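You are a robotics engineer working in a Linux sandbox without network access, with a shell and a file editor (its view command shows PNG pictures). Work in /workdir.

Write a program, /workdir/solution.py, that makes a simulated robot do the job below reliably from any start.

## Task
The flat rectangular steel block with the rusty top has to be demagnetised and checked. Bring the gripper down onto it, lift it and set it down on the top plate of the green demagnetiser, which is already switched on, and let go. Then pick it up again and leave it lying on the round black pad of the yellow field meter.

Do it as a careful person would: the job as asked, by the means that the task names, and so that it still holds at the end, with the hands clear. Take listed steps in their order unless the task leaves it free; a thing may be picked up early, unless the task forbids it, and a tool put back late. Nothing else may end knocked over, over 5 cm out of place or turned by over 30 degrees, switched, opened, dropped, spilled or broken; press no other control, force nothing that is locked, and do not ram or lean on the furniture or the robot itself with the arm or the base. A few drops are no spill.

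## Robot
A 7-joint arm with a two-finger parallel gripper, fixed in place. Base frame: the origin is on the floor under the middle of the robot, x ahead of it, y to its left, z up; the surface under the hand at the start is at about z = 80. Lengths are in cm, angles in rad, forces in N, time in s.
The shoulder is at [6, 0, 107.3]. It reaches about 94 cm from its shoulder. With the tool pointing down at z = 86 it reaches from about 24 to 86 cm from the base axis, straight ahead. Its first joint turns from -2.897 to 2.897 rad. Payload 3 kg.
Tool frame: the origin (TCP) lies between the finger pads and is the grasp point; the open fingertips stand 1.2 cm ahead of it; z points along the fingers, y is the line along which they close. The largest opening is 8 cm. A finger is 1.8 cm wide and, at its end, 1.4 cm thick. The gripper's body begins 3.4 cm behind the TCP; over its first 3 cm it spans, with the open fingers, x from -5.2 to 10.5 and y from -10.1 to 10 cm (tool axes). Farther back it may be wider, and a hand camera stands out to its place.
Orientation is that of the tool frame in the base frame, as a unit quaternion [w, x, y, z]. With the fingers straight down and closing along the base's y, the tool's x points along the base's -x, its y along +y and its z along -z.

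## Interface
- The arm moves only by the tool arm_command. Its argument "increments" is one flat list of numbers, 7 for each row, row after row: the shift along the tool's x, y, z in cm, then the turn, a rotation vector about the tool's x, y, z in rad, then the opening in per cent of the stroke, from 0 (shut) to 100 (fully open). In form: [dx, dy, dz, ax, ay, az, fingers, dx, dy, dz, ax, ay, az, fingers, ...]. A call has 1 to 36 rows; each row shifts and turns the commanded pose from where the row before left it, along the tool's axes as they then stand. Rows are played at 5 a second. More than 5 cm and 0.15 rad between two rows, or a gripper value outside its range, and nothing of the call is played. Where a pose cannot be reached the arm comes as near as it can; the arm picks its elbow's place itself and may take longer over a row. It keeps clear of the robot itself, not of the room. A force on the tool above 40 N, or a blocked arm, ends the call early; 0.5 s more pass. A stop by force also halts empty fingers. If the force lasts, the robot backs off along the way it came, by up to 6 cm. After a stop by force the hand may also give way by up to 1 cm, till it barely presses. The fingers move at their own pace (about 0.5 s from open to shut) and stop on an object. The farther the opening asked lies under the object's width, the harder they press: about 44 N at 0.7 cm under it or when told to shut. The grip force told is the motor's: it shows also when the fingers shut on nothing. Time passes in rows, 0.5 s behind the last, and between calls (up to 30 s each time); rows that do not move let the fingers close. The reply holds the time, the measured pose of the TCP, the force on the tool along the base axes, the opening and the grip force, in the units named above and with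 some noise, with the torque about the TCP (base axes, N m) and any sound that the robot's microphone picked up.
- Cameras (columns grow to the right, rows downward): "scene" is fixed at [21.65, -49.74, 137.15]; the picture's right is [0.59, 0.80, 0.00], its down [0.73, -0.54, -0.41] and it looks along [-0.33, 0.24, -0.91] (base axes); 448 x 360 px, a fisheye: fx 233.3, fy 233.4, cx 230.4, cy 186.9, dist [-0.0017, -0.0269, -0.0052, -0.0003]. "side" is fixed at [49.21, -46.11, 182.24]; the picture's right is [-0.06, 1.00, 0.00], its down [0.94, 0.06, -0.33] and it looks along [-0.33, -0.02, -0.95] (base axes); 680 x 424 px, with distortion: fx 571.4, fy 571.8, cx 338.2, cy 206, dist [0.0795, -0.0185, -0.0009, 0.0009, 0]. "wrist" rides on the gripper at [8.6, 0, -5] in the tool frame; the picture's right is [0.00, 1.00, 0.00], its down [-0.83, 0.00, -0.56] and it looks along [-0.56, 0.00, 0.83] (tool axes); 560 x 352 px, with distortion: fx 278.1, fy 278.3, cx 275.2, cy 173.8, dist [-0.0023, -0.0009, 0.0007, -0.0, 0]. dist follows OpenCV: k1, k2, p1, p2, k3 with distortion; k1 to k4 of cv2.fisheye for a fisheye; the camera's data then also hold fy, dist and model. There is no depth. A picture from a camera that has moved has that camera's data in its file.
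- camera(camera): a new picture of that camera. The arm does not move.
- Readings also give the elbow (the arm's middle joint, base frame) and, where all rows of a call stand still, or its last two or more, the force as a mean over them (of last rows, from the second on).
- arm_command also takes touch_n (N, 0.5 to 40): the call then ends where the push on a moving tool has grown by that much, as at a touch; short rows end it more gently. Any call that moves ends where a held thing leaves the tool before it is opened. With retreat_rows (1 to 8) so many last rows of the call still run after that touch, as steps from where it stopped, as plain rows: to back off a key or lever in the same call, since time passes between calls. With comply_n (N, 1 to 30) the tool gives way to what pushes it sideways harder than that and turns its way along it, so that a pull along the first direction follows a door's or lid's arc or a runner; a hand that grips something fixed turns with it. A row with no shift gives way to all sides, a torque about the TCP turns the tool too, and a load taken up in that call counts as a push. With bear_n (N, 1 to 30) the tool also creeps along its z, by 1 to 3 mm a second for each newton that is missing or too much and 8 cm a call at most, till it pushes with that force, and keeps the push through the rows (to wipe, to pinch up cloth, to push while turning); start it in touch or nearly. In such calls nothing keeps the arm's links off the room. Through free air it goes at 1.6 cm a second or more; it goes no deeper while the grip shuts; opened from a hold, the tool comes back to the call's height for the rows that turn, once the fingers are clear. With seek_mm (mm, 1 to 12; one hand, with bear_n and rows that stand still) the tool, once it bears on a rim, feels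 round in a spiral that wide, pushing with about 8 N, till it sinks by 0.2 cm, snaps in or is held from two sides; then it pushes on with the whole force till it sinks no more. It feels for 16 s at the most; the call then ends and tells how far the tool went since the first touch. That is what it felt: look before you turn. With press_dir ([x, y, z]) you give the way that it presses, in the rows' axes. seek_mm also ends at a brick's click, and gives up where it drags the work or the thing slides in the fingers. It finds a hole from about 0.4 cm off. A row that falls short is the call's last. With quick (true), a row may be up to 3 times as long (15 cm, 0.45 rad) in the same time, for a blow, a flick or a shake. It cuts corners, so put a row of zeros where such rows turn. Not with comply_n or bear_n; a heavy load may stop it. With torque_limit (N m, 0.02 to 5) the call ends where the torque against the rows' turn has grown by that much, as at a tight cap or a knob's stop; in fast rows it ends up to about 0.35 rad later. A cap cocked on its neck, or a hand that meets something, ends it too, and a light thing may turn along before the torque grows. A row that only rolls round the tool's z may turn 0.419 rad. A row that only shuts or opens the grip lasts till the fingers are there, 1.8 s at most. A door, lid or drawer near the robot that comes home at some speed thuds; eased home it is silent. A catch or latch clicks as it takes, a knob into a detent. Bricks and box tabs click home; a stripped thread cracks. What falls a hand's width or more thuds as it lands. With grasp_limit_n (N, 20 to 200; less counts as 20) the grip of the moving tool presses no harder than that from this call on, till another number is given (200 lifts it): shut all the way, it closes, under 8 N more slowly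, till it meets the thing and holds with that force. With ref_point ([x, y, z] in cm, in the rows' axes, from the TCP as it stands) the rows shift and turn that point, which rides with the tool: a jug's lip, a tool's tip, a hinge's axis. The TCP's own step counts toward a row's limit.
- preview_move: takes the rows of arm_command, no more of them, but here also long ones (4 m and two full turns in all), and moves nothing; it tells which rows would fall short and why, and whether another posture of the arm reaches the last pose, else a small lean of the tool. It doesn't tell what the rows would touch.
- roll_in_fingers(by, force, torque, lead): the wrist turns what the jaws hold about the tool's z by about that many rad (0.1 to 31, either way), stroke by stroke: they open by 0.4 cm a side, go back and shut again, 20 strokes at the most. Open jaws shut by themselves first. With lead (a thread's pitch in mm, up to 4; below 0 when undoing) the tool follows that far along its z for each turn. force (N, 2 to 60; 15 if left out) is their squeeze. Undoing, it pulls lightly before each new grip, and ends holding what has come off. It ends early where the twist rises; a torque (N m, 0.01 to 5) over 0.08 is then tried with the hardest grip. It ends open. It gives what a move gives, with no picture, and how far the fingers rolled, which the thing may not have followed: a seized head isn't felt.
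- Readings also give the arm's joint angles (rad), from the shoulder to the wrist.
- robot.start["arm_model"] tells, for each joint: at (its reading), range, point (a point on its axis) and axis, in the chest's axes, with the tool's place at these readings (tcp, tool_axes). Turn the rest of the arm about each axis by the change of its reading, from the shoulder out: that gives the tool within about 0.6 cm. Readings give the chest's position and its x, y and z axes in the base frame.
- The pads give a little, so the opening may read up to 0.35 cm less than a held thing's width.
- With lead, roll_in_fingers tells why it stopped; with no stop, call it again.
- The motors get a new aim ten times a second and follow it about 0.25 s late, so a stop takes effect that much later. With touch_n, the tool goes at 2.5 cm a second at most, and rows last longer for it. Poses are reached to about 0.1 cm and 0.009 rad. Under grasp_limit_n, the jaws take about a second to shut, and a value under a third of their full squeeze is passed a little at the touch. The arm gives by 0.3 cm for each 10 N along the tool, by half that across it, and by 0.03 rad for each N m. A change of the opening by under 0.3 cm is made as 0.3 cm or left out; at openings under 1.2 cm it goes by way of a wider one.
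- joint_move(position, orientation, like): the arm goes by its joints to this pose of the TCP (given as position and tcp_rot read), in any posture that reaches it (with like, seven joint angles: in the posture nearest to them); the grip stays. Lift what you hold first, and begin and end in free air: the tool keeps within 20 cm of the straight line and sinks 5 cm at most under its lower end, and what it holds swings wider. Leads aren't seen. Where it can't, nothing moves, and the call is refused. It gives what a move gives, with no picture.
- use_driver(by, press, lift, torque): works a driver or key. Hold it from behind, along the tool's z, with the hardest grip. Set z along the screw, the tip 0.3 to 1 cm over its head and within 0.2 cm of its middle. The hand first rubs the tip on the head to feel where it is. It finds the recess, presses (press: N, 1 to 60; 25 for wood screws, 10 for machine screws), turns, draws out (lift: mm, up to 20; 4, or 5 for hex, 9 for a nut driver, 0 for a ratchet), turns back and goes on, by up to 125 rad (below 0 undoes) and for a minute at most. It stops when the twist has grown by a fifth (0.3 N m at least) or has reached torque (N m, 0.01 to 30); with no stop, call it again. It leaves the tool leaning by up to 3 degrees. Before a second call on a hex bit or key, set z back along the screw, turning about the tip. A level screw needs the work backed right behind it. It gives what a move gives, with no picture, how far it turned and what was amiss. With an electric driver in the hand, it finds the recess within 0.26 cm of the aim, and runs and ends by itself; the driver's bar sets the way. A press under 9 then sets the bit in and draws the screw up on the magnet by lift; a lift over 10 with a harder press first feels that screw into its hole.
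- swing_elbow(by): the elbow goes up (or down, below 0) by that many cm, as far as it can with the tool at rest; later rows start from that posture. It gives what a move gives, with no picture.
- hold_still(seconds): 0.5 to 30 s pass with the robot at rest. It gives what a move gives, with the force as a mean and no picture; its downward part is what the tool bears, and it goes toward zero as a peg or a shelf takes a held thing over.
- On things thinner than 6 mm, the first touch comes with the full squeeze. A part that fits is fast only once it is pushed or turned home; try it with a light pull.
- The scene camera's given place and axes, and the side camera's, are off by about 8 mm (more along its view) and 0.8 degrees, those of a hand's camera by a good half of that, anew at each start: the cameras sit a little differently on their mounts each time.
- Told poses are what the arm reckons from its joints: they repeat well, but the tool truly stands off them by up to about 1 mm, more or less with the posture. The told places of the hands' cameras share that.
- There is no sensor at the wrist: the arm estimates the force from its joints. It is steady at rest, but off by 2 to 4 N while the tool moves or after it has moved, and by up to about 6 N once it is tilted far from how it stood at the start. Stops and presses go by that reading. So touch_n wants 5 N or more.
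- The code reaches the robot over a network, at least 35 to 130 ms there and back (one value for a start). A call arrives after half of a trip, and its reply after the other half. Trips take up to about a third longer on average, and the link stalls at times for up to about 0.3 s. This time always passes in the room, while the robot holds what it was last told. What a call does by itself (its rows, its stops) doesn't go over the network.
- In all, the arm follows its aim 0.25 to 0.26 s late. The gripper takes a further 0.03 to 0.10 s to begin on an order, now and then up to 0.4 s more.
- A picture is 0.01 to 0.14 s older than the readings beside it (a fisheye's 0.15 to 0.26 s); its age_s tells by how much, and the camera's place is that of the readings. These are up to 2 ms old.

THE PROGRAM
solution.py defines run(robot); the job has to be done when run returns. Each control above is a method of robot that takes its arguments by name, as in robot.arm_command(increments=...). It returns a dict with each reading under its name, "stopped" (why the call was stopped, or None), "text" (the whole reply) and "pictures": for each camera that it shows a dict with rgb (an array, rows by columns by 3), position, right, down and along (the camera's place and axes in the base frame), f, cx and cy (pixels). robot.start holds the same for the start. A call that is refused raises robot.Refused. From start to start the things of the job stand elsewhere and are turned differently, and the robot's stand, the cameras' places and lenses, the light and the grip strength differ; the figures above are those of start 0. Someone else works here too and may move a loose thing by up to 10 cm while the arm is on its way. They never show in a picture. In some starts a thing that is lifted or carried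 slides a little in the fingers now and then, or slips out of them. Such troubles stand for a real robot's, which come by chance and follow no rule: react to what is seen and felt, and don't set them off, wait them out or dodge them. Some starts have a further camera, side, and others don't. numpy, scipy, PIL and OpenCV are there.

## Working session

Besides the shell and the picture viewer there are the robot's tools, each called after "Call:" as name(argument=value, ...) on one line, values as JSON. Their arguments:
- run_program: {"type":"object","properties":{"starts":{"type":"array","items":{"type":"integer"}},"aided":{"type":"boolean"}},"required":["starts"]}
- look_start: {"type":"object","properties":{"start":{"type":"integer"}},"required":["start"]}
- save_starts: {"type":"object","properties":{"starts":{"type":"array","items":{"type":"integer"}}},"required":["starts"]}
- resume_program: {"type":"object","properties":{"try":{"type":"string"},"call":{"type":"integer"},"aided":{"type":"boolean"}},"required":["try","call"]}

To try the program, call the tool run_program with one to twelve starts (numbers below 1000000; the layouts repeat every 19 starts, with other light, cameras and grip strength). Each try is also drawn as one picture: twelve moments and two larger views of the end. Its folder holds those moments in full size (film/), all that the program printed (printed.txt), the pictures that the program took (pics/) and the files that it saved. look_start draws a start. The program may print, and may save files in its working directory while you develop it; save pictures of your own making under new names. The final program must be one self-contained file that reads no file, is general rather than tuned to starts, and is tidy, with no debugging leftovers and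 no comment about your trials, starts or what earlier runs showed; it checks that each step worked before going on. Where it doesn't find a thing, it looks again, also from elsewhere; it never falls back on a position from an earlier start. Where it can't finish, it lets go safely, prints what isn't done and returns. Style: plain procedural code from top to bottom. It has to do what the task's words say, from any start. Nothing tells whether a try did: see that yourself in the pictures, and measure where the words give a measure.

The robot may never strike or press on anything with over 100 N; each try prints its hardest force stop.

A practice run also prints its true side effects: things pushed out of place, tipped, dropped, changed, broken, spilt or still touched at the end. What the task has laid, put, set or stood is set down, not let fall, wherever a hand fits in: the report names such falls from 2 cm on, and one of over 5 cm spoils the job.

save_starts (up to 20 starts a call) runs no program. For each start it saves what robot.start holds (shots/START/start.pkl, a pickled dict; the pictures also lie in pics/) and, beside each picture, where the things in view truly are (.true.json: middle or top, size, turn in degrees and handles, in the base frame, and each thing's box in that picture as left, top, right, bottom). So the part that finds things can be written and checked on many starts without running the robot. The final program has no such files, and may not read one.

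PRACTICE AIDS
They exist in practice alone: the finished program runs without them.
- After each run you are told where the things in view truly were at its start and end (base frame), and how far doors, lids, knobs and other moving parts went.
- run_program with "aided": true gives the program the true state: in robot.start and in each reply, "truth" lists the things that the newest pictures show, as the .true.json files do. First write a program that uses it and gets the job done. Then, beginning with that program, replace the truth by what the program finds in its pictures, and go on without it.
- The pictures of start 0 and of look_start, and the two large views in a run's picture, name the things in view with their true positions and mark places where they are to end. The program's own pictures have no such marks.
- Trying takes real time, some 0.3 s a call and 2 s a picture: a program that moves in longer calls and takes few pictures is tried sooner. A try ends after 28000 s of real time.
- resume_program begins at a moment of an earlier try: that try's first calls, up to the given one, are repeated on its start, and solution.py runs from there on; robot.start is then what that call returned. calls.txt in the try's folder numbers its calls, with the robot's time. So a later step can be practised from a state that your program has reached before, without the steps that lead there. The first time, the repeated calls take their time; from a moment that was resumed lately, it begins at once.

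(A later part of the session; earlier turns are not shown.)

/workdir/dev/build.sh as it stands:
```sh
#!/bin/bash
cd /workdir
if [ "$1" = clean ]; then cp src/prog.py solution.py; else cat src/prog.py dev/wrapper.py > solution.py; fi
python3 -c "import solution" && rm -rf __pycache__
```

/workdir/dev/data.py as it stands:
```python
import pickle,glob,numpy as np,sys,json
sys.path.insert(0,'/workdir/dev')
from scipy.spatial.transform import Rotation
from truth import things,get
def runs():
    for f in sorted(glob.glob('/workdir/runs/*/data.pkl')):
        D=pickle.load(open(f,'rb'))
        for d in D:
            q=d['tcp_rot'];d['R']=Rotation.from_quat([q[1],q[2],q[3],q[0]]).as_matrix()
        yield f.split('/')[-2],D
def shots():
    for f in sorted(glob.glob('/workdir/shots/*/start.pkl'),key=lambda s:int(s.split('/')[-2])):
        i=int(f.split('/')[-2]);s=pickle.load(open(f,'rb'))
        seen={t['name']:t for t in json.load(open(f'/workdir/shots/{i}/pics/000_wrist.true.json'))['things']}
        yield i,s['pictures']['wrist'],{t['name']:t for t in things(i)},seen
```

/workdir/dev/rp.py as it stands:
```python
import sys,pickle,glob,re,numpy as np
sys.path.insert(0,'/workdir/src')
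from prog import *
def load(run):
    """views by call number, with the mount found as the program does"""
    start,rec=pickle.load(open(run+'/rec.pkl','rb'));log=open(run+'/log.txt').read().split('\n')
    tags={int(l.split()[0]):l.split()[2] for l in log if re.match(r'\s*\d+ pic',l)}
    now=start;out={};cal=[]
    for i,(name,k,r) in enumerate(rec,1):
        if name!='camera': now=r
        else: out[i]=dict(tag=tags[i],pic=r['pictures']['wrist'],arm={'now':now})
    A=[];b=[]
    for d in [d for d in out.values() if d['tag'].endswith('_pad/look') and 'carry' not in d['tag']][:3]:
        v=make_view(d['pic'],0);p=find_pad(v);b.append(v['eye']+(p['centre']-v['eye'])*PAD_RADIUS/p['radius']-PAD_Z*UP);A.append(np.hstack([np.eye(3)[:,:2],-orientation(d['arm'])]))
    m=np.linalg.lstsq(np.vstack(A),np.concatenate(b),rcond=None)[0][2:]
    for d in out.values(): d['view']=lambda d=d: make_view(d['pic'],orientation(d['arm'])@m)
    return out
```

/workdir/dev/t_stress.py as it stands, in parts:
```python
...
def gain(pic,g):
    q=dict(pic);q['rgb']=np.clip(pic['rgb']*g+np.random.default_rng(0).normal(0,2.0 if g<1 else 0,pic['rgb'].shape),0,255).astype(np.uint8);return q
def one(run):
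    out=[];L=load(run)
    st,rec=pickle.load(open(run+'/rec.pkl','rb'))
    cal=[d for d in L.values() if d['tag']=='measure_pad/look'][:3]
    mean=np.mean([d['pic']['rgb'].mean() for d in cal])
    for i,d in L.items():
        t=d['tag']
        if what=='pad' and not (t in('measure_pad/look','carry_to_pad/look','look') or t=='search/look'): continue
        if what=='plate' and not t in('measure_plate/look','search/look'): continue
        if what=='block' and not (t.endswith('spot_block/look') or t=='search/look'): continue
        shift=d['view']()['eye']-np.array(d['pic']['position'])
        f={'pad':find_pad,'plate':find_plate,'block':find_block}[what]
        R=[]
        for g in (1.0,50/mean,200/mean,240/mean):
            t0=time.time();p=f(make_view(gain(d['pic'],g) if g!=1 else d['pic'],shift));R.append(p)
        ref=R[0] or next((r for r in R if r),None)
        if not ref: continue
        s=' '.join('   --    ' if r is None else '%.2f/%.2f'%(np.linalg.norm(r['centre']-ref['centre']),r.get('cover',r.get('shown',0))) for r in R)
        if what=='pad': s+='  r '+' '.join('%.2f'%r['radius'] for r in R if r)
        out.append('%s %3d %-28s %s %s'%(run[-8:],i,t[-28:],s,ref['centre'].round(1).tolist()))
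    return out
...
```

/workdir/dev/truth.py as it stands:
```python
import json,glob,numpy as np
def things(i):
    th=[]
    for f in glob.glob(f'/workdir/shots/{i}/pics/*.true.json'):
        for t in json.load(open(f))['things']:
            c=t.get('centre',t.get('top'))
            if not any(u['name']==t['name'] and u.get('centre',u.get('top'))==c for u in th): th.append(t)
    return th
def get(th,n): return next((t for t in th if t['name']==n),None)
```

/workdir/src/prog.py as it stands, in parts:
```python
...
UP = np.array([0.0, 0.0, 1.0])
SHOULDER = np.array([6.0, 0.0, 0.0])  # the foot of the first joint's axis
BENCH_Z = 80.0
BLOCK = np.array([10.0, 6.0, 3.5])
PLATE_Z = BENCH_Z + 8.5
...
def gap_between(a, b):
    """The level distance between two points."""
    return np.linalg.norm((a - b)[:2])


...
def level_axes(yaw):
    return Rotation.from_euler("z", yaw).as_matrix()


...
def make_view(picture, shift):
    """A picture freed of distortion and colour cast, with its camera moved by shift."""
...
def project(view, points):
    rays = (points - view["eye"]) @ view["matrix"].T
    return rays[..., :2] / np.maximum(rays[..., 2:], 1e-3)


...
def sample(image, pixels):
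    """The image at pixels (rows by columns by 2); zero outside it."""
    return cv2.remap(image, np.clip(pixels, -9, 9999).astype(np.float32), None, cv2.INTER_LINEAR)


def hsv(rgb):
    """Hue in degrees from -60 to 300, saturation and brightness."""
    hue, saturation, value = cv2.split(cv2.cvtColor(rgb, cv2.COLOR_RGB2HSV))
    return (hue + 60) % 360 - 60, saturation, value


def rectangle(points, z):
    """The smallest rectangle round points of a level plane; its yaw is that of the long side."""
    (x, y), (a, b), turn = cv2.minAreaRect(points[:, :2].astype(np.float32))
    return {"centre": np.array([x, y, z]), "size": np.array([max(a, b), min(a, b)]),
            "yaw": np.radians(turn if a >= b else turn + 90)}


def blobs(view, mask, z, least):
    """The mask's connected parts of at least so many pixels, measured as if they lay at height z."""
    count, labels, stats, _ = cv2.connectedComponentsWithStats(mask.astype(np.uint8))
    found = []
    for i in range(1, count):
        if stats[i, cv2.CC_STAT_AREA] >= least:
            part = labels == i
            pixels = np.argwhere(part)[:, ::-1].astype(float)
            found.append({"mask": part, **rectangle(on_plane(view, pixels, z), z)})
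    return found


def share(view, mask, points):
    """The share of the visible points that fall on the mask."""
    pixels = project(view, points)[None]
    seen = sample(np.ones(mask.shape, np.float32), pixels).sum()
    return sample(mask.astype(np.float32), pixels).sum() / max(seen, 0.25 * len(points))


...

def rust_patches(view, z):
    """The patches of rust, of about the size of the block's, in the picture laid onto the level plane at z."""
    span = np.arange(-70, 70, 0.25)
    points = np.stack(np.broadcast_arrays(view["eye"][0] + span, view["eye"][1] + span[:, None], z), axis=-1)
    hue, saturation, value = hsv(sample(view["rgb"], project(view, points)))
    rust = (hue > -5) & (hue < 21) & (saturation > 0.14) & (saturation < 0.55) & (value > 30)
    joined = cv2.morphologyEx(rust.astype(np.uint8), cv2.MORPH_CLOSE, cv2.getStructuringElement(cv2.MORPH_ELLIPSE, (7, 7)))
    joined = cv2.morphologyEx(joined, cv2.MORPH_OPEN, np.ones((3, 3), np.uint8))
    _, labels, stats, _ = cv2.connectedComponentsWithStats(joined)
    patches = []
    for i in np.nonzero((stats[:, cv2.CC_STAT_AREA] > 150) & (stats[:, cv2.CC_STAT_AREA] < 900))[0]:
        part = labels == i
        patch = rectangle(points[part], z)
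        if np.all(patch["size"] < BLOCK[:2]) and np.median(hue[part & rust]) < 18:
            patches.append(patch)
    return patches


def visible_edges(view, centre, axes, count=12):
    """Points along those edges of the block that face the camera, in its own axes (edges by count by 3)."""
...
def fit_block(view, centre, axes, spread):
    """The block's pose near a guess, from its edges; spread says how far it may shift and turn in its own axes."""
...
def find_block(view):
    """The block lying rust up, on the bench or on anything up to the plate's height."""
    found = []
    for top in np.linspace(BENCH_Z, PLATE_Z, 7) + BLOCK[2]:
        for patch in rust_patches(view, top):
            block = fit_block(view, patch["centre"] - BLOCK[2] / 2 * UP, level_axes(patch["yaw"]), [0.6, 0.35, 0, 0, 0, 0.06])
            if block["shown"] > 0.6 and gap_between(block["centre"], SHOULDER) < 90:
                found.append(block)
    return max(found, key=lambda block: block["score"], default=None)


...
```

```bash
cd /workdir; export OMP_NUM_THREADS=1 OPENBLAS_NUM_THREADS=1; time python3 dev/t_stress.py block '00[89]_*' 2>/dev/null > dev/o_blk.txt; wc -l dev/o_blk.txt; python3 - <<'E'
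import re
L=open('/workdir/dev/o_blk.txt').read().strip().split('\n')
import numpy as np
M=np.zeros(4);bad=[]
for l in L:
    c=l[42:81].split()
    for i,x in enumerate(c[:4]):
        if x=='--': M[i]+=1
    if any(x=='--' or float(x.split('/')[0])>0.4 for x in c[:3]): bad.append(l)
print(M,len(L));print('\n'.join(bad))
E
```

```text
152 dev/o_blk.txt
[ 3. 77. 78. 99.] 152
start115  28 search/look                  0.00/1.00    --        --        --     [34.3, 33.0, 81.8]
start115  29 r_over_block/spot_block/look 0.00/1.00    --        --        --     [34.3, 33.0, 81.8]
start115  32 r_over_block/spot_block/look 0.00/0.84    --        --        --     [34.1, 32.9, 81.8]
start115  34 r_over_block/spot_block/look 0.00/0.92    --        --        --     [34.1, 32.8, 81.8]
start115  40 r_over_block/spot_block/look 0.00/1.00    --        --        --     [31.4, 41.6, 81.8]
start115  42 r_over_block/spot_block/look 0.00/0.92    --        --        --     [31.3, 41.6, 81.8]
start115  44 r_over_block/spot_block/look 0.00/1.00    --        --        --     [31.4, 41.6, 81.8]
start115  56 set_down/spot_block/look     0.00/1.00    --        --        --     [82.1, -2.1, 90.2]
start115  57 r_over_block/spot_block/look 0.00/1.00    --        --        --     [82.2, -2.1, 90.2]
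start115  59 r_over_block/spot_block/look 0.00/0.96    --        --        --     [82.2, -2.1, 90.2]
start115  72 set_down/spot_block/look     0.00/1.00    --        --        --     [34.6, -4.9, 86.0]
start116  18 search/look                  0.00/1.00    --        --        --     [53.8, 18.2, 81.8]
start116  19 r_over_block/spot_block/look 0.00/1.00    --        --        --     [53.8, 18.2, 81.8]
start116  22 r_over_block/spot_block/look 0.00/0.97    --        --        --     [53.6, 18.4, 81.8]
start116  24 r_over_block/spot_block/look 0.00/1.00    --        --        --     [53.6, 18.4, 81.8]
start116  36 set_down/spot_block/look     0.00/1.00    --        --        --     [77.6, -6.9, 90.2]
start116  37 r_over_block/spot_block/look 0.00/1.00    --        --        --     [77.6, -6.9, 90.2]
start116  39 r_over_block/spot_block/look 0.00/1.00    --        --        --     [77.6, -6.9, 90.2]
start116  52 set_down/spot_block/look     0.00/1.00    --        --        --     [44.1, -9.9, 86.0]
start117  18 search/look                  0.00/0.74    --        --        --     [48.6, 50.2, 81.8]
start117  19 r_over_block/spot_block/look 0.00/0.74    --        --        --     [48.6, 50.2, 81.8]
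start117  22 r_over_block/spot_block/look 0.00/0.91    --        --        --     [48.9, 50.7, 81.8]
start117  24 r_over_block/spot_block/look 0.00/0.87    --        --        --     [48.9, 50.7, 81.8]
start117  36 set_down/spot_block/look     0.00/1.00    --        --        --     [87.3, -1.8, 90.2]
start117  37 r_over_block/spot_block/look 0.00/1.00    --        --        --     [87.3, -1.8, 90.2]
start117  39 r_over_block/spot_block/look 0.00/1.00    --        --        --     [87.3, -1.9, 90.2]
start117  52 set_down/spot_block/look     0.00/1.00    --        --        --     [50.1, 7.9, 86.0]
start118  20 search/look                  0.00/0.94    --        --        --     [49.3, 7.8, 81.8]
start118  21 r_over_block/spot_block/look 0.00/0.94    --        --        --     [49.2, 7.7, 81.8]
start118  24 r_over_block/spot_block/look 0.00/0.96    --        --        --     [49.5, 7.9, 81.8]
start118  26 r_over_block/spot_block/look 0.00/0.72    --        --        --     [46.4, 13.3, 81.8]
start118  29 r_over_block/spot_block/look 0.00/0.96    --        --        --     [46.3, 13.3, 81.8]
start118  31 r_over_block/spot_block/look 0.00/0.87    --        --        --     [46.4, 13.3, 81.8]
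start118  38 r_over_block/spot_block/look 0.00/0.87    --        --        --     [46.4, 13.5, 81.8]
start118  40 r_over_block/spot_block/look 0.00/0.87    --        --        --     [46.5, 13.6, 81.8]
start118  47 r_over_block/spot_block/look 0.00/1.00    --        --        --     [46.5, 14.1, 81.8]
start118  49 r_over_block/spot_block/look 0.00/0.87    --        --        --     [46.6, 14.1, 81.8]
start118  61 set_down/spot_block/look     0.00/1.00    --        --        --     [87.0, -6.9, 90.2]
start118  62 r_over_block/spot_block/look 0.00/1.00    --        --        --     [87.0, -6.9, 90.2]
start118  64 r_over_block/spot_block/look 0.00/1.00    --        --        --     [87.0, -6.9, 90.2]
start118  77 set_down/spot_block/look     0.00/1.00    --        --        --     [50.1, -18.1, 86.0]
start119  30 search/look                  0.00/1.00    --        --        --     [28.6, 32.4, 81.8]
start119  31 r_over_block/spot_block/look 0.00/1.00    --        --        --     [28.5, 32.4, 81.8]
start119  34 r_over_block/spot_block/look 0.00/0.92    --        --        --     [28.6, 32.6, 81.8]
start119  36 r_over_block/spot_block/look 0.00/0.93    --        --        --     [32.4, 32.0, 81.8]
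start119  39 r_over_block/spot_block/look 0.00/0.84    --        --        --     [33.6, 31.7, 81.8]
start119  41 r_over_block/spot_block/look 0.00/0.92    --        --        --     [33.6, 31.7, 81.8]
start119  53 set_down/spot_block/look     0.00/1.00    --        --        --     [77.2, -2.0, 90.2]
start119  54 r_over_block/spot_block/look 0.00/1.00    --        --        --     [77.2, -2.0, 90.2]
start119  56 r_over_block/spot_block/look 0.00/1.00    --        --        --     [77.2, -2.0, 90.2]
start119  69 set_down/spot_block/look     0.00/1.00    --        --        --     [40.1, -12.9, 86.0]
start121  22 search/look                  0.00/0.77    --        --        --     [39.1, 14.1, 81.8]
start121  23 r_over_block/spot_block/look 0.00/0.77    --        --        --     [39.1, 14.1, 81.8]
start121  26 r_over_block/spot_block/look 0.00/0.97    --        --        --     [39.2, 14.3, 81.8]
start121  28 r_over_block/spot_block/look 0.00/1.00    --        --        --     [39.2, 14.3, 81.8]
start121  40 set_down/spot_block/look     0.00/1.00    --        --        --     [77.2, -6.8, 90.2]
start121  41 r_over_block/spot_block/look 0.00/1.00    --        --        --     [77.2, -6.8, 90.2]
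start121  43 r_over_block/spot_block/look 0.00/1.00    --        --        --     [77.2, -6.8, 90.2]
start121  56 set_down/spot_block/look     0.00/1.00    --        --        --     [43.2, -10.0, 86.0]
start122  20 search/look                  0.00/1.00    --        --        --     [51.1, 33.0, 81.8]
start122  21 r_over_block/spot_block/look 0.00/1.00    --        --        --     [51.1, 33.0, 81.8]
start122  24 r_over_block/spot_block/look 0.00/1.00    --        --        --     [51.1, 33.0, 81.8]
start122  26 r_over_block/spot_block/look 0.00/1.00    --        --        --     [51.1, 33.1, 81.8]
start122  38 set_down/spot_block/look     0.00/1.00    --        --        --     [87.1, -7.0, 90.2]
start122  39 r_over_block/spot_block/look 0.00/1.00    --        --        --     [87.1, -7.0, 90.2]
start122  41 r_over_block/spot_block/look 0.00/1.00    --        --        --     [87.1, -7.0, 90.2]
start122  54 set_down/spot_block/look     0.00/1.00    --        --        --     [50.1, -6.9, 86.0]
start123  24 search/look                  0.00/1.00    --        --        --     [36.8, 38.1, 81.8]
start123  25 r_over_block/spot_block/look 0.00/1.00    --        --        --     [36.8, 38.1, 81.8]
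start123  28 r_over_block/spot_block/look 0.00/1.00    --        --        --     [36.9, 38.4, 81.8]
start123  30 r_over_block/spot_block/look 0.00/0.92    --        --        --     [36.9, 38.4, 81.8]
start123  42 set_down/spot_block/look     0.00/1.00    --        --        --     [82.3, -6.9, 90.2]
start123  43 r_over_block/spot_block/look 0.00/1.00    --        --        --     [82.3, -6.9, 90.2]
start123  45 r_over_block/spot_block/look 0.00/1.00    --        --        --     [82.3, -6.9, 90.2]
start123  58 set_down/spot_block/look     0.00/1.00    --        --        --     [45.0, -3.5, 86.0]
start129   2 search/look                  0.00/0.80 0.03/0.80 1.98/0.67    --     [29.3, 53.1, 81.8]
start131   2 search/look                     --     0.00/0.69    --        --     [63.0, -33.7, 81.8]
start131  40 spot_block/look              0.00/0.68    --     2.05/0.69 1.95/0.69 [69.5, 2.4, 86.0]
start131  42 p/hover_over/spot_block/look 0.00/0.76 1.44/0.85 0.02/0.76 0.98/0.68 [70.9, 2.5, 84.6]
start132   2 search/look                     --        --        --     0.00/0.78 [60.7, -66.7, 90.2]
_start31   2 search/look                     --     0.00/0.71    --        --     [53.3, -27.9, 86.0]
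real	3m14.258s
user	6m8.233s
sys	0m13.101s
```

```bash
cd /workdir; sed -i "s/mean=np.mean(\[d\['pic'\]\['rgb'\].mean() for d in cal\])/mean=np.mean([d['pic']['rgb'].mean() for d in list(L.values())[:8]])/" dev/t_stress.py
cat > dev/dbg_fp.py <<'E'
import sys;sys.path.insert(0,'/workdir/dev')
from rp import *
sys.argv=['x','block']
from t_stress import gain
ims=[]
for run,n,m in (('009_start131',2,50),('009_start132',2,240),('009_start31',2,50),('009_start129',2,200)):
    L=load('runs/'+run);d=L[n];mean=np.mean([d['pic']['rgb'].mean() for d in L.values() if d['tag']=='measure_pad/look'][:3])
    shift=d['view']()['eye']-np.array(d['pic']['position'])
    v=make_view(gain(d['pic'],m/mean),shift);b=find_block(v);print(run,b and (b['centre'],b['score'],b['shown']))
    im=np.clip(v['rgb']*(2 if m==50 else 1),0,255).astype(np.uint8)[...,::-1].copy();im=cv2.resize(im,None,fx=1.5,fy=1.5)
    if b:
        for e in visible_edges(v,b['centre'],b['axes']):
            p=project(v,b['centre']+e@b['axes'].T)*1.5;cv2.line(im,tuple(p[0].astype(int)),tuple(p[-1].astype(int)),(0,255,0),1)
    ims.append(im)
cv2.imwrite('dev/a.png',np.vstack([np.hstack(ims[:2]),np.hstack(ims[2:])]))
E
python3 dev/dbg_fp.py
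```

```text
009_start131 (array([ 62.99003052, -33.67311961,  81.75      ]), np.float64(0.2901581154144428), np.float64(0.68586525460904))
009_start132 (array([ 60.68416423, -66.68474476,  90.25      ]), np.float64(0.4620407509632693), np.float64(0.7777316391796049))
009_start31 (array([ 53.2806341 , -27.89225806,  86.        ]), np.float64(0.3625772454233191), np.float64(0.7135046119285814))
009_start129 (array([29.11443863, 51.77279175, 83.16666667]), np.float64(0.5325524265010688), np.float64(0.6696281250566949))
```

View /workdir/dev/a.png

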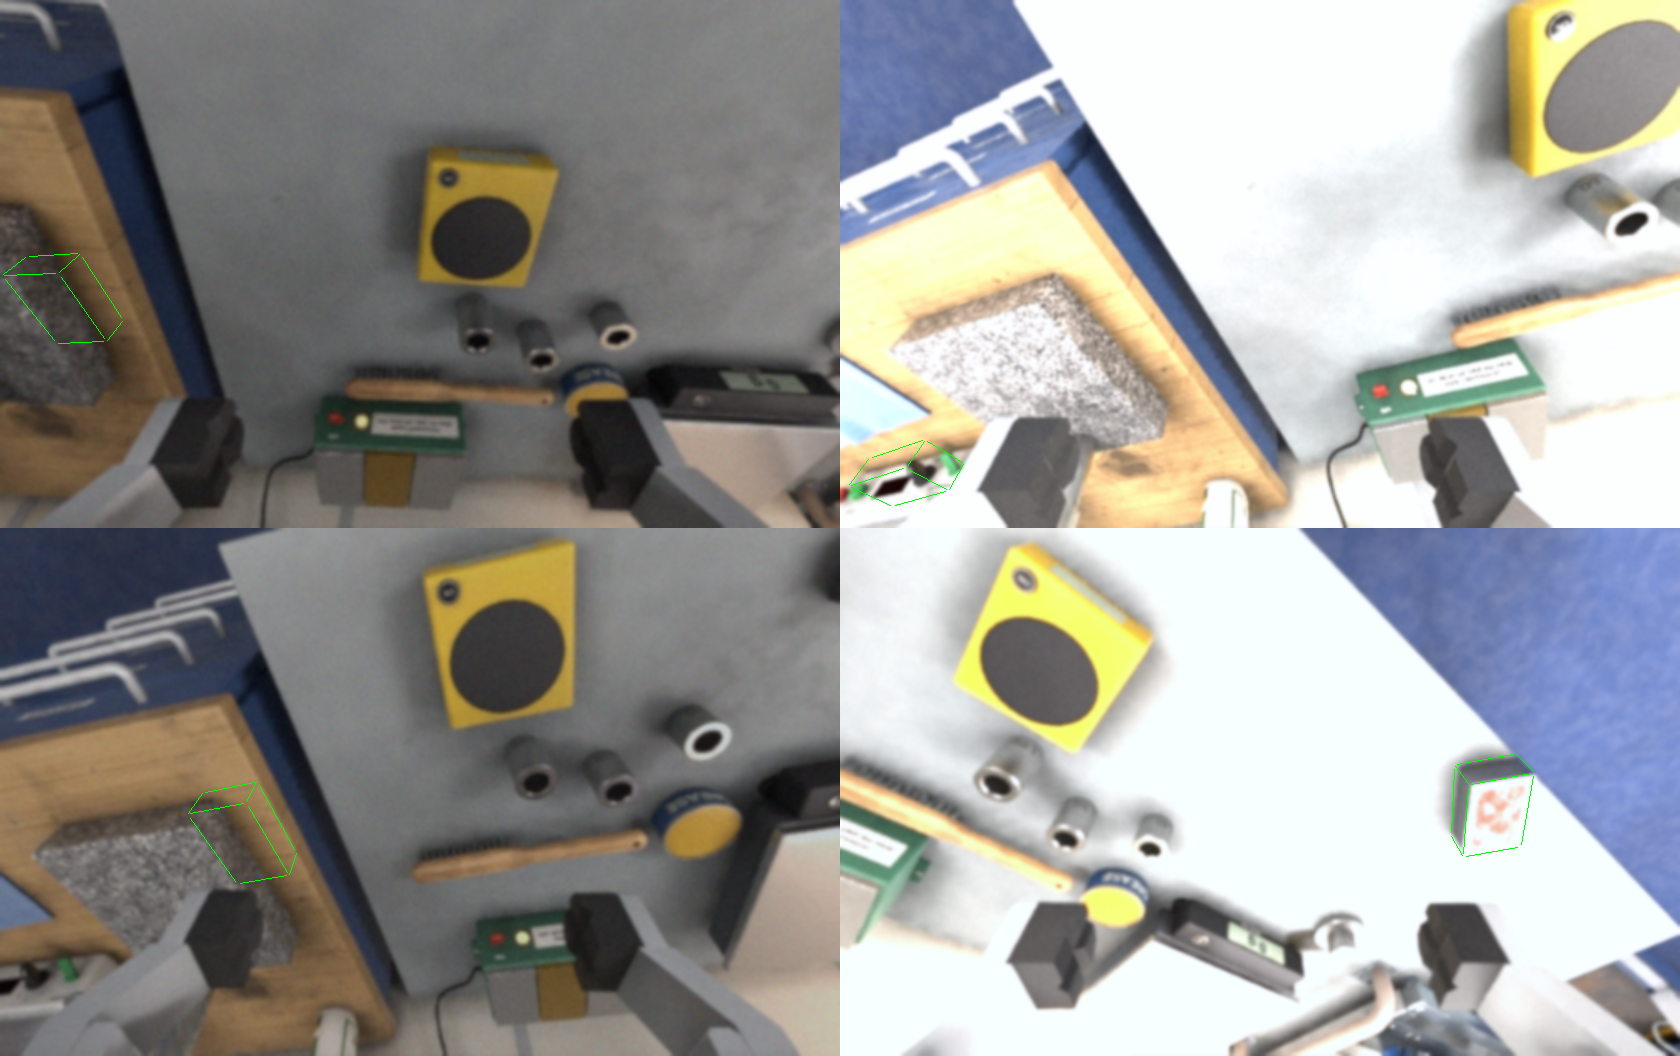

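```bash
cd /workdir; export OMP_NUM_THREADS=1 OPENBLAS_NUM_THREADS=1; cat > dev/t_feat.py <<'E'
import sys;sys.path.insert(0,'/workdir/dev')
from rp import *
from data import shots
from multiprocessing import Pool
def gain(pic,g):
    q=dict(pic);q['rgb']=np.clip(pic['rgb']*g+np.random.default_rng(0).normal(0,2.0 if g<1 else 0,pic['rgb'].shape),0,255).astype(np.uint8);return q
def cands(view):
    hue, saturation, value = hsv(view["rgb"])
    rust = (hue > -5) & (hue < 21) & (saturation > 0.14) & (saturation < 0.55) & (value > 30)
    out=[]
    for top in np.linspace(BENCH_Z, PLATE_Z, 7) + BLOCK[2]:
        for patch in rust_patches(view, top):
            b = fit_block(view, patch["centre"] - BLOCK[2] / 2 * UP, level_axes(patch["yaw"]), [0.6, 0.35, 0, 0, 0, 0.06])
            if b['shown']<0.45 or gap_between(b["centre"], SHOULDER) > 90: continue
            g=np.stack(np.meshgrid(np.linspace(-1,1,12),np.linspace(-1,1,12)),-1).reshape(-1,2)
            W=lambda p: b['centre']+p@b['axes'].T
            b['rust']=share(view,rust,W(np.c_[g*[3.5,1.8],np.full(len(g),1.75)]))
            eye=(view['eye']-b['centre'])@b['axes']
            sides=[np.c_[np.full(len(g),5*np.sign(eye[0])),g*[2.6,1.4]],np.c_[g[:,0]*4.6,np.full(len(g),3*np.sign(eye[1])),g[:,1]*1.4]]
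            sides=[s for s,k in zip(sides,(0,1)) if abs(eye[k])>BLOCK[k]/2+1]
            b['grey']=share(view,saturation<0.3,W(np.vstack(sides))) if sides else 1.0
            out.append(b)
    return out
def one(job):
    out=[]
    if isinstance(job,str):
        L=load(job);mean=np.mean([d['pic']['rgb'].mean() for d in list(L.values())[:8]])
        items=[(job[-8:],i,d['tag'][-22:],d['pic'],d['view']()['eye']-np.array(d['pic']['position'])) for i,d in L.items() if d['tag'].endswith('spot_block/look') or d['tag'].endswith('search/look')]
    else:
        mean=job[1]['rgb'].mean();items=[('shot%d'%job[0],0,'start',job[1],0)]
    for name,i,tag,pic,shift in items:
        for g in (1.0,55/mean,200/mean):
            C=cands(make_view(gain(pic,g) if g!=1 else pic,shift))
            out.append((name,i,tag,g,C))
    return out
if __name__=='__main__':
    S=list(shots())
    with Pool(2) as P: R=sum(P.map(one,sorted(glob.glob('/workdir/runs/009_*'))+[(s[0],s[1]) for s in S],1),[])
    pickle.dump((R,{s[0]:s[2]['flat steel block']['centre'] for s in S}),open('/workdir/dev/feat.pkl','wb'))
E
time python3 dev/t_feat.py; python3 - <<'E'
import pickle,numpy as np
R,T=pickle.load(open('/workdir/dev/feat.pkl','rb'))
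best=[];fp=[]
for name,i,tag,g,C in R:
    if not C: continue
    b=max(C,key=lambda b:b['score'])
    if name.startswith('shot'): true=np.linalg.norm((b['centre']-T[int(name[4:])])[:2])<6
    else: true=b['centre'][1]>-25 or name.endswith('133')
    (best if true else fp).append((name,i,tag,round(g,1),b['centre'].round(0).tolist(),*[round(float(b[k]),2) for k in('score','shown','rust','grey')]))
A=np.array([b[-4:] for b in best]);print(len(A));print(np.percentile(A,[0,2,5,10,50],axis=0))
for b in best:
    if b[-4]<0.4 or b[-3]<0.65 or b[-2]<0.35 or b[-1]<0.7: print('T',b)
for b in fp: print('F',b)
E
```

```text
296
[[0.33   0.46   0.21   0.08  ]
 [0.389  0.578  0.38   0.11  ]
 [0.4575 0.6325 0.48   0.16  ]
 [0.51   0.715  0.55   0.185 ]
 [0.7    0.96   0.7    1.    ]]
T ('start124', 52, 'spot_block/look', 1.0, [82.0, -2.0, 90.0], 0.75, 0.96, 0.65, 0.18)
T ('start124', 52, 'spot_block/look', np.float64(0.5), [82.0, -2.0, 90.0], 0.71, 0.96, 0.65, 0.2)
T ('start124', 52, 'spot_block/look', np.float64(1.7), [82.0, -2.0, 90.0], 0.76, 0.96, 0.67, 0.18)
T ('start124', 54, 'r_over/spot_block/look', 1.0, [82.0, -2.0, 90.0], 0.75, 0.96, 0.65, 0.19)
T ('start124', 54, 'r_over/spot_block/look', np.float64(0.5), [82.0, -2.0, 90.0], 0.71, 0.96, 0.61, 0.18)
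T ('start124', 54, 'r_over/spot_block/look', np.float64(1.7), [82.0, -2.0, 90.0], 0.76, 0.96, 0.66, 0.17)
T ('start124', 61, 'spot_block/look', 1.0, [82.0, -2.0, 90.0], 0.75, 0.96, 0.66, 0.17)
T ('start124', 61, 'spot_block/look', np.float64(0.5), [82.0, -2.0, 90.0], 0.71, 0.96, 0.56, 0.19)
T ('start124', 61, 'spot_block/look', np.float64(1.7), [82.0, -2.0, 90.0], 0.77, 0.96, 0.66, 0.16)
T ('start124', 63, 'r_over/spot_block/look', 1.0, [82.0, -2.0, 90.0], 0.75, 0.96, 0.65, 0.17)
T ('start124', 63, 'r_over/spot_block/look', np.float64(0.5), [82.0, -2.0, 90.0], 0.71, 0.96, 0.6, 0.18)
T ('start124', 63, 'r_over/spot_block/look', np.float64(1.7), [82.0, -2.0, 90.0], 0.76, 0.96, 0.65, 0.16)
T ('start125', 16, 'r_over/spot_block/look', np.float64(1.8), [43.0, 27.0, 82.0], 0.51, 0.6, 0.67, 1.0)
T ('start125', 28, 'spot_block/look', 1.0, [87.0, -2.0, 90.0], 0.75, 0.96, 0.58, 0.38)
T ('start125', 28, 'spot_block/look', np.float64(0.5), [87.0, -2.0, 90.0], 0.72, 1.0, 0.48, 0.4)
T ('start125', 28, 'spot_block/look', np.float64(1.8), [87.0, -2.0, 90.0], 0.77, 1.0, 0.61, 0.34)
T ('start125', 30, 'r_over/spot_block/look', 1.0, [87.0, -2.0, 90.0], 0.74, 0.95, 0.59, 0.39)
T ('start125', 30, 'r_over/spot_block/look', np.float64(0.5), [87.0, -2.0, 90.0], 0.7, 0.95, 0.42, 0.42)
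T ('start125', 30, 'r_over/spot_block/look', np.float64(1.8), [87.0, -2.0, 90.0], 0.76, 0.95, 0.61, 0.35)
T ('start127', 30, 'spot_block/look', 1.0, [67.0, 57.0, 90.0], 0.78, 1.0, 0.5, 0.33)
T ('start127', 30, 'spot_block/look', np.float64(0.6), [67.0, 57.0, 90.0], 0.75, 1.0, 0.44, 0.34)
T ('start127', 30, 'spot_block/look', np.float64(2.3), [67.0, 57.0, 90.0], 0.8, 1.0, 0.57, 0.24)
T ('start127', 32, 'r_over/spot_block/look', 1.0, [67.0, 57.0, 90.0], 0.79, 1.0, 0.51, 0.34)
T ('start127', 32, 'r_over/spot_block/look', np.float64(0.6), [67.0, 57.0, 90.0], 0.77, 1.0, 0.38, 0.33)
T ('start127', 32, 'r_over/spot_block/look', np.float64(2.3), [67.0, 57.0, 90.0], 0.82, 1.0, 0.59, 0.26)
T ('start127', 45, 'spot_block/look', 1.0, [47.0, 23.0, 86.0], 0.82, 1.0, 0.71, 0.08)
T ('start127', 45, 'spot_block/look', np.float64(0.6), [47.0, 23.0, 86.0], 0.81, 1.0, 0.7, 0.1)
T ('start127', 45, 'spot_block/look', np.float64(2.3), [47.0, 23.0, 86.0], 0.76, 1.0, 0.69, 0.11)
T ('start128', 33, 'spot_block/look', 1.0, [82.0, -2.0, 90.0], 0.78, 1.0, 0.6, 0.17)
T ('start128', 33, 'spot_block/look', np.float64(0.4), [82.0, -2.0, 90.0], 0.74, 1.0, 0.49, 0.18)
T ('start128', 33, 'spot_block/look', np.float64(1.6), [82.0, -2.0, 90.0], 0.79, 1.0, 0.61, 0.16)
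T ('start128', 35, 'r_over/spot_block/look', 1.0, [82.0, -2.0, 90.0], 0.77, 1.0, 0.58, 0.15)
T ('start128', 35, 'r_over/spot_block/look', np.float64(0.4), [82.0, -2.0, 90.0], 0.74, 0.96, 0.54, 0.16)
T ('start128', 35, 'r_over/spot_block/look', np.float64(1.6), [82.0, -2.0, 90.0], 0.78, 1.0, 0.62, 0.11)
T ('start128', 48, 'spot_block/look', 1.0, [45.0, -10.0, 86.0], 0.84, 1.0, 0.7, 0.63)
T ('start128', 48, 'spot_block/look', np.float64(0.4), [45.0, -10.0, 86.0], 0.81, 1.0, 0.68, 0.57)
T ('start128', 48, 'spot_block/look', np.float64(1.6), [45.0, -10.0, 86.0], 0.82, 1.0, 0.7, 0.62)
T ('start129', 32, 'spot_block/look', 1.0, [82.0, -2.0, 90.0], 0.71, 0.96, 0.65, 0.14)
T ('start129', 32, 'spot_block/look', np.float64(0.5), [82.0, -2.0, 90.0], 0.67, 0.96, 0.58, 0.16)
T ('start129', 32, 'spot_block/look', np.float64(1.8), [82.0, -2.0, 90.0], 0.73, 0.96, 0.67, 0.13)
T ('start129', 34, 'r_over/spot_block/look', 1.0, [82.0, -2.0, 90.0], 0.71, 0.96, 0.64, 0.08)
T ('start129', 34, 'r_over/spot_block/look', np.float64(0.5), [82.0, -2.0, 90.0], 0.67, 0.96, 0.6, 0.1)
T ('start129', 34, 'r_over/spot_block/look', np.float64(1.8), [82.0, -2.0, 90.0], 0.73, 0.96, 0.65, 0.08)
T ('start129', 47, 'spot_block/look', np.float64(0.5), [45.0, 10.0, 86.0], 0.78, 1.0, 0.7, 0.68)
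T ('start130', 2, 'search/look', np.float64(1.8), [34.0, 52.0, 82.0], 0.44, 0.6, 0.55, 1.0)
T ('start130', 16, 'r_over/spot_block/look', np.float64(1.8), [34.0, 52.0, 82.0], 0.47, 0.61, 0.68, 1.0)
T ('start130', 28, 'spot_block/look', 1.0, [77.0, -7.0, 90.0], 0.78, 1.0, 0.62, 0.18)
T ('start130', 28, 'spot_block/look', np.float64(0.5), [77.0, -7.0, 90.0], 0.74, 1.0, 0.58, 0.19)
T ('start130', 28, 'spot_block/look', np.float64(1.8), [77.0, -7.0, 90.0], 0.79, 1.0, 0.61, 0.17)
T ('start130', 30, 'r_over/spot_block/look', 1.0, [77.0, -7.0, 90.0], 0.78, 1.0, 0.62, 0.14)
T ('start130', 30, 'r_over/spot_block/look', np.float64(0.5), [77.0, -7.0, 90.0], 0.74, 1.0, 0.56, 0.12)
T ('start130', 30, 'r_over/spot_block/look', np.float64(1.8), [77.0, -7.0, 90.0], 0.8, 1.0, 0.63, 0.13)
T ('start130', 43, 'spot_block/look', 1.0, [40.0, 8.0, 86.0], 0.82, 1.0, 0.69, 0.68)
T ('start130', 43, 'spot_block/look', np.float64(0.5), [40.0, 8.0, 86.0], 0.8, 1.0, 0.7, 0.66)
T ('start130', 43, 'spot_block/look', np.float64(1.8), [40.0, 8.0, 86.0], 0.68, 0.85, 0.67, 0.66)
T ('start131', 30, 'spot_block/look', 1.0, [87.0, 3.0, 90.0], 0.73, 0.96, 0.62, 0.21)
T ('start131', 30, 'spot_block/look', np.float64(0.6), [87.0, 3.0, 90.0], 0.7, 0.96, 0.49, 0.27)
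T ('start131', 30, 'spot_block/look', np.float64(2.3), [87.0, 3.0, 90.0], 0.76, 0.96, 0.65, 0.19)
T ('start131', 32, 'r_over/spot_block/look', 1.0, [87.0, 3.0, 90.0], 0.75, 1.0, 0.63, 0.24)
T ('start131', 32, 'r_over/spot_block/look', np.float64(0.6), [87.0, 3.0, 90.0], 0.72, 0.95, 0.53, 0.29)
T ('start131', 32, 'r_over/spot_block/look', np.float64(2.3), [87.0, 3.0, 90.0], 0.78, 1.0, 0.67, 0.19)
T ('start131', 40, 'spot_block/look', np.float64(0.6), [69.0, 2.0, 86.0], 0.49, 0.58, 0.61, 1.0)
T ('start131', 42, 'r_over/spot_block/look', np.float64(0.6), [67.0, 4.0, 89.0], 0.44, 0.59, 0.22, 1.0)
T ('start131', 42, 'r_over/spot_block/look', np.float64(2.3), [67.0, 4.0, 89.0], 0.48, 0.59, 0.23, 1.0)
T ('start131', 86, 'spot_block/look', 1.0, [68.0, 5.0, 82.0], 0.39, 0.76, 0.78, 1.0)
T ('start131', 86, 'spot_block/look', np.float64(0.6), [68.0, 5.0, 82.0], 0.36, 0.55, 0.75, 1.0)
T ('start131', 103, 'spot_block/look', 1.0, [50.0, 10.0, 86.0], 0.81, 1.0, 0.7, 0.22)
T ('start131', 103, 'spot_block/look', np.float64(0.6), [50.0, 10.0, 86.0], 0.79, 1.0, 0.71, 0.28)
T ('start131', 103, 'spot_block/look', np.float64(2.3), [50.0, 10.0, 86.0], 0.77, 1.0, 0.72, 0.14)
T ('start132', 18, 'easure_pad/search/look', np.float64(0.3), [58.0, 67.0, 85.0], 0.34, 0.56, 0.26, 1.0)
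T ('start132', 28, 'easure_pad/search/look', np.float64(0.3), [55.0, 62.0, 86.0], 0.37, 0.64, 0.21, 1.0)
T ('start132', 38, 'easure_pad/search/look', np.float64(0.3), [56.0, 65.0, 86.0], 0.33, 0.51, 0.26, 1.0)
T ('start133', 30, 'spot_block/look', 1.0, [-2.0, -82.0, 90.0], 0.79, 1.0, 0.54, 0.23)
T ('start133', 30, 'spot_block/look', np.float64(0.5), [-2.0, -82.0, 90.0], 0.75, 1.0, 0.42, 0.25)
T ('start133', 30, 'spot_block/look', np.float64(1.8), [-2.0, -82.0, 90.0], 0.81, 1.0, 0.55, 0.21)
T ('start133', 32, 'r_over/spot_block/look', 1.0, [-2.0, -82.0, 90.0], 0.8, 1.0, 0.55, 0.22)
T ('start133', 32, 'r_over/spot_block/look', np.float64(0.5), [-2.0, -82.0, 90.0], 0.76, 1.0, 0.41, 0.27)
T ('start133', 32, 'r_over/spot_block/look', np.float64(1.8), [-2.0, -82.0, 90.0], 0.82, 1.0, 0.59, 0.2)
T ('start133', 45, 'spot_block/look', np.float64(0.5), [7.0, -45.0, 86.0], 0.8, 1.0, 0.63, 0.69)
T ('shot6', 0, 'start', 1.0, [38.0, 16.0, 83.0], 0.45, 0.64, 0.83, 1.0)
T ('shot6', 0, 'start', np.float64(0.5), [38.0, 16.0, 83.0], 0.41, 0.6, 0.8, 1.0)
T ('shot6', 0, 'start', np.float64(1.8), [38.0, 16.0, 83.0], 0.46, 0.64, 0.86, 1.0)
T ('shot7', 0, 'start', 1.0, [39.0, 14.0, 82.0], 0.44, 0.61, 0.7, 1.0)
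T ('shot7', 0, 'start', np.float64(0.5), [39.0, 14.0, 82.0], 0.43, 0.61, 0.67, 1.0)
T ('shot52', 0, 'start', 1.0, [43.0, 40.0, 82.0], 0.4, 0.46, 0.49, 1.0)
T ('shot52', 0, 'start', np.float64(0.5), [43.0, 40.0, 82.0], 0.38, 0.46, 0.48, 1.0)
T ('shot52', 0, 'start', np.float64(1.6), [43.0, 40.0, 82.0], 0.38, 0.52, 0.46, 1.0)
F ('start124', 8, 'search/look', np.float64(0.5), [49.0, -30.0, 89.0], 0.38, 0.62, 0.14, 0.21)
F ('start132', 2, 'search/look', 1.0, [59.0, -66.0, 90.0], 0.43, 0.59, 0.15, 0.17)
F ('start132', 2, 'search/look', np.float64(0.3), [54.0, -36.0, 83.0], 0.33, 0.5, 0.11, 0.28)
F ('start132', 2, 'search/look', np.float64(1.1), [59.0, -66.0, 90.0], 0.43, 0.59, 0.15, 0.17)
F ('start132', 4, 'search/look', np.float64(0.3), [57.0, -37.0, 82.0], 0.34, 0.59, 0.12, 0.33)
F ('_start31', 2, 'search/look', np.float64(0.4), [53.0, -28.0, 86.0], 0.37, 0.71, 0.13, 0.11)
F ('shot10', 0, 'start', np.float64(0.6), [55.0, -31.0, 90.0], 0.31, 0.66, 0.1, 0.26)
F ('shot17', 0, 'start', np.float64(0.5), [58.0, -27.0, 89.0], 0.41, 0.67, 0.12, 0.22)
F ('shot44', 0, 'start', np.float64(0.5), [61.0, -36.0, 82.0], 0.37, 0.73, 0.08, 0.33)
F ('shot56', 0, 'start', np.float64(0.5), [66.0, -37.0, 82.0], 0.34, 0.61, 0.09, 0.21)
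real	2m27.525s
user	4m36.711s
sys	0m14.109s
```

```bash
cd /workdir; python3 - <<'E'
s=open('src/prog.py').read()
s=s.replace('''def rust_patches(view, z):''','''def is_rust(rgb):
    hue, saturation, value = hsv(rgb)
    return (hue > -5) & (hue < 21) & (saturation > 0.14) & (saturation < 0.55) & (value > 30)


def rust_share(view, block):
    """How much of the middle of the block's top shows rust."""
    top = np.array([[x, y, BLOCK[2] / 2] for x in np.linspace(-3.5, 3.5, 15) for y in np.linspace(-1.8, 1.8, 9)])
    return share(view, is_rust(view["rgb"]), block["centre"] + top @ block["axes"].T)


def rust_patches(view, z):''')
s=s.replace('''    hue, saturation, value = hsv(sample(view["rgb"], project(view, points)))
    rust = (hue > -5) & (hue < 21) & (saturation > 0.14) & (saturation < 0.55) & (value > 30)
''','''    rust = is_rust(sample(view["rgb"], project(view, points)))
''')
s=s.replace('''        part = labels == i
        patch = rectangle(points[part], z)
        if np.all(patch["size"] < BLOCK[:2]) and np.median(hue[part & rust]) < 18:
''','''        patch = rectangle(points[labels == i], z)
        if np.all(patch["size"] < BLOCK[:2]):
''')
s=s.replace('''if block["shown"] > 0.6 and gap_between(block["centre"], SHOULDER) < 90:''','''if block["shown"] > 0.55 and rust_share(view, block) > 0.33 and gap_between(block["centre"], SHOULDER) < 90:''')
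open('src/prog.py','w').write(s)
E
export OMP_NUM_THREADS=1 OPENBLAS_NUM_THREADS=1; python3 dev/t_feat.py; python3 - <<'E'
import pickle,numpy as np
R,T=pickle.load(open('/workdir/dev/feat.pkl','rb'))
best=[];fp=[]
for name,i,tag,g,C in R:
    for b in C:
        if name.startswith('shot'): true=np.linalg.norm((b['centre']-T[int(name[4:])])[:2])<12
        else: true=(b['centre'][1]>-25 or name.endswith('133')) and b['centre'][1]<60
        if not true and b['rust']>0.2: print(name,i,tag,round(g,1),b['centre'].round(0).tolist(),*[round(float(b[k]),2) for k in('score','shown','rust','grey')])
print(np.mean([len(C) for *_,C in R]))
E
```

```text
start124 4 search/look 0.5 [66.0, 62.0, 90.0] 0.27 0.47 0.31 1.0
start125 14 r_over/spot_block/look 0.5 [63.0, 63.0, 85.0] 0.3 0.5 0.2 1.0
start127 2 search/look 0.6 [1.0, 88.0, 87.0] 0.38 0.68 0.28 1.0
start127 16 r_over/spot_block/look 0.6 [2.0, 86.0, 82.0] 0.27 0.46 0.3 1.0
start129 2 search/look 1.0 [35.0, 83.0, 87.0] 0.43 0.56 0.3 1.0
start129 2 search/look 1.0 [34.0, 79.0, 89.0] 0.42 0.56 0.28 1.0
start129 2 search/look 1.0 [33.0, 77.0, 90.0] 0.42 0.56 0.22 1.0
start129 2 search/look 0.5 [35.0, 83.0, 87.0] 0.42 0.56 0.23 1.0
start129 2 search/look 1.8 [35.0, 83.0, 87.0] 0.41 0.57 0.3 1.0
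start129 2 search/look 1.8 [34.0, 79.0, 89.0] 0.4 0.51 0.29 1.0
start129 4 search/look 1.0 [26.0, 77.0, 90.0] 0.35 0.47 0.37 0.71
start129 6 search/look 0.5 [67.0, 61.0, 90.0] 0.32 0.54 0.25 1.0
start129 18 r_over/spot_block/look 0.5 [56.0, 70.0, 82.0] 0.25 0.46 0.22 1.0
start130 2 search/look 0.5 [59.0, 71.0, 83.0] 0.4 0.6 0.23 1.0
start132 18 easure_pad/search/look 0.3 [58.0, 67.0, 85.0] 0.34 0.56 0.26 1.0
start132 18 easure_pad/search/look 0.3 [57.0, 64.0, 86.0] 0.32 0.64 0.24 1.0
start132 18 easure_pad/search/look 0.3 [56.0, 63.0, 87.0] 0.33 0.56 0.24 1.0
start132 28 easure_pad/search/look 0.3 [59.0, 69.0, 83.0] 0.34 0.63 0.24 1.0
start132 28 easure_pad/search/look 0.3 [58.0, 67.0, 85.0] 0.34 0.63 0.22 1.0
start132 28 easure_pad/search/look 0.3 [55.0, 62.0, 86.0] 0.37 0.64 0.21 1.0
start132 28 easure_pad/search/look 1.1 [59.0, 69.0, 82.0] 0.41 0.55 0.23 1.0
start132 28 easure_pad/search/look 1.1 [58.0, 67.0, 83.0] 0.42 0.58 0.2 1.0
start132 38 easure_pad/search/look 0.3 [59.0, 69.0, 83.0] 0.33 0.55 0.25 1.0
start132 38 easure_pad/search/look 0.3 [56.0, 65.0, 86.0] 0.33 0.51 0.26 1.0
start132 38 easure_pad/search/look 0.3 [55.0, 63.0, 87.0] 0.3 0.5 0.23 1.0
_start31 20 easure_pad/search/look 0.4 [56.0, -33.0, 82.0] 0.35 0.59 0.2 0.21
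4.408
```

```bash
cd /workdir; python3 - <<'E'
s=open('src/prog.py').read()
s=s.replace('''    rust = is_rust(sample(view["rgb"], project(view, points)))
''','''    rgb = sample(view["rgb"], project(view, points))
    rust, hue = is_rust(rgb), hsv(rgb)[0]
''')
s=s.replace('''        patch = rectangle(points[labels == i], z)
        if np.all(patch["size"] < BLOCK[:2]):
''','''        part = labels == i
        patch = rectangle(points[part], z)
        if np.all(patch["size"] < BLOCK[:2]) and np.median(hue[part & rust]) < 18:
''')
open('src/prog.py','w').write(s)
E
dev/build.sh
```

```text
(no output)
```

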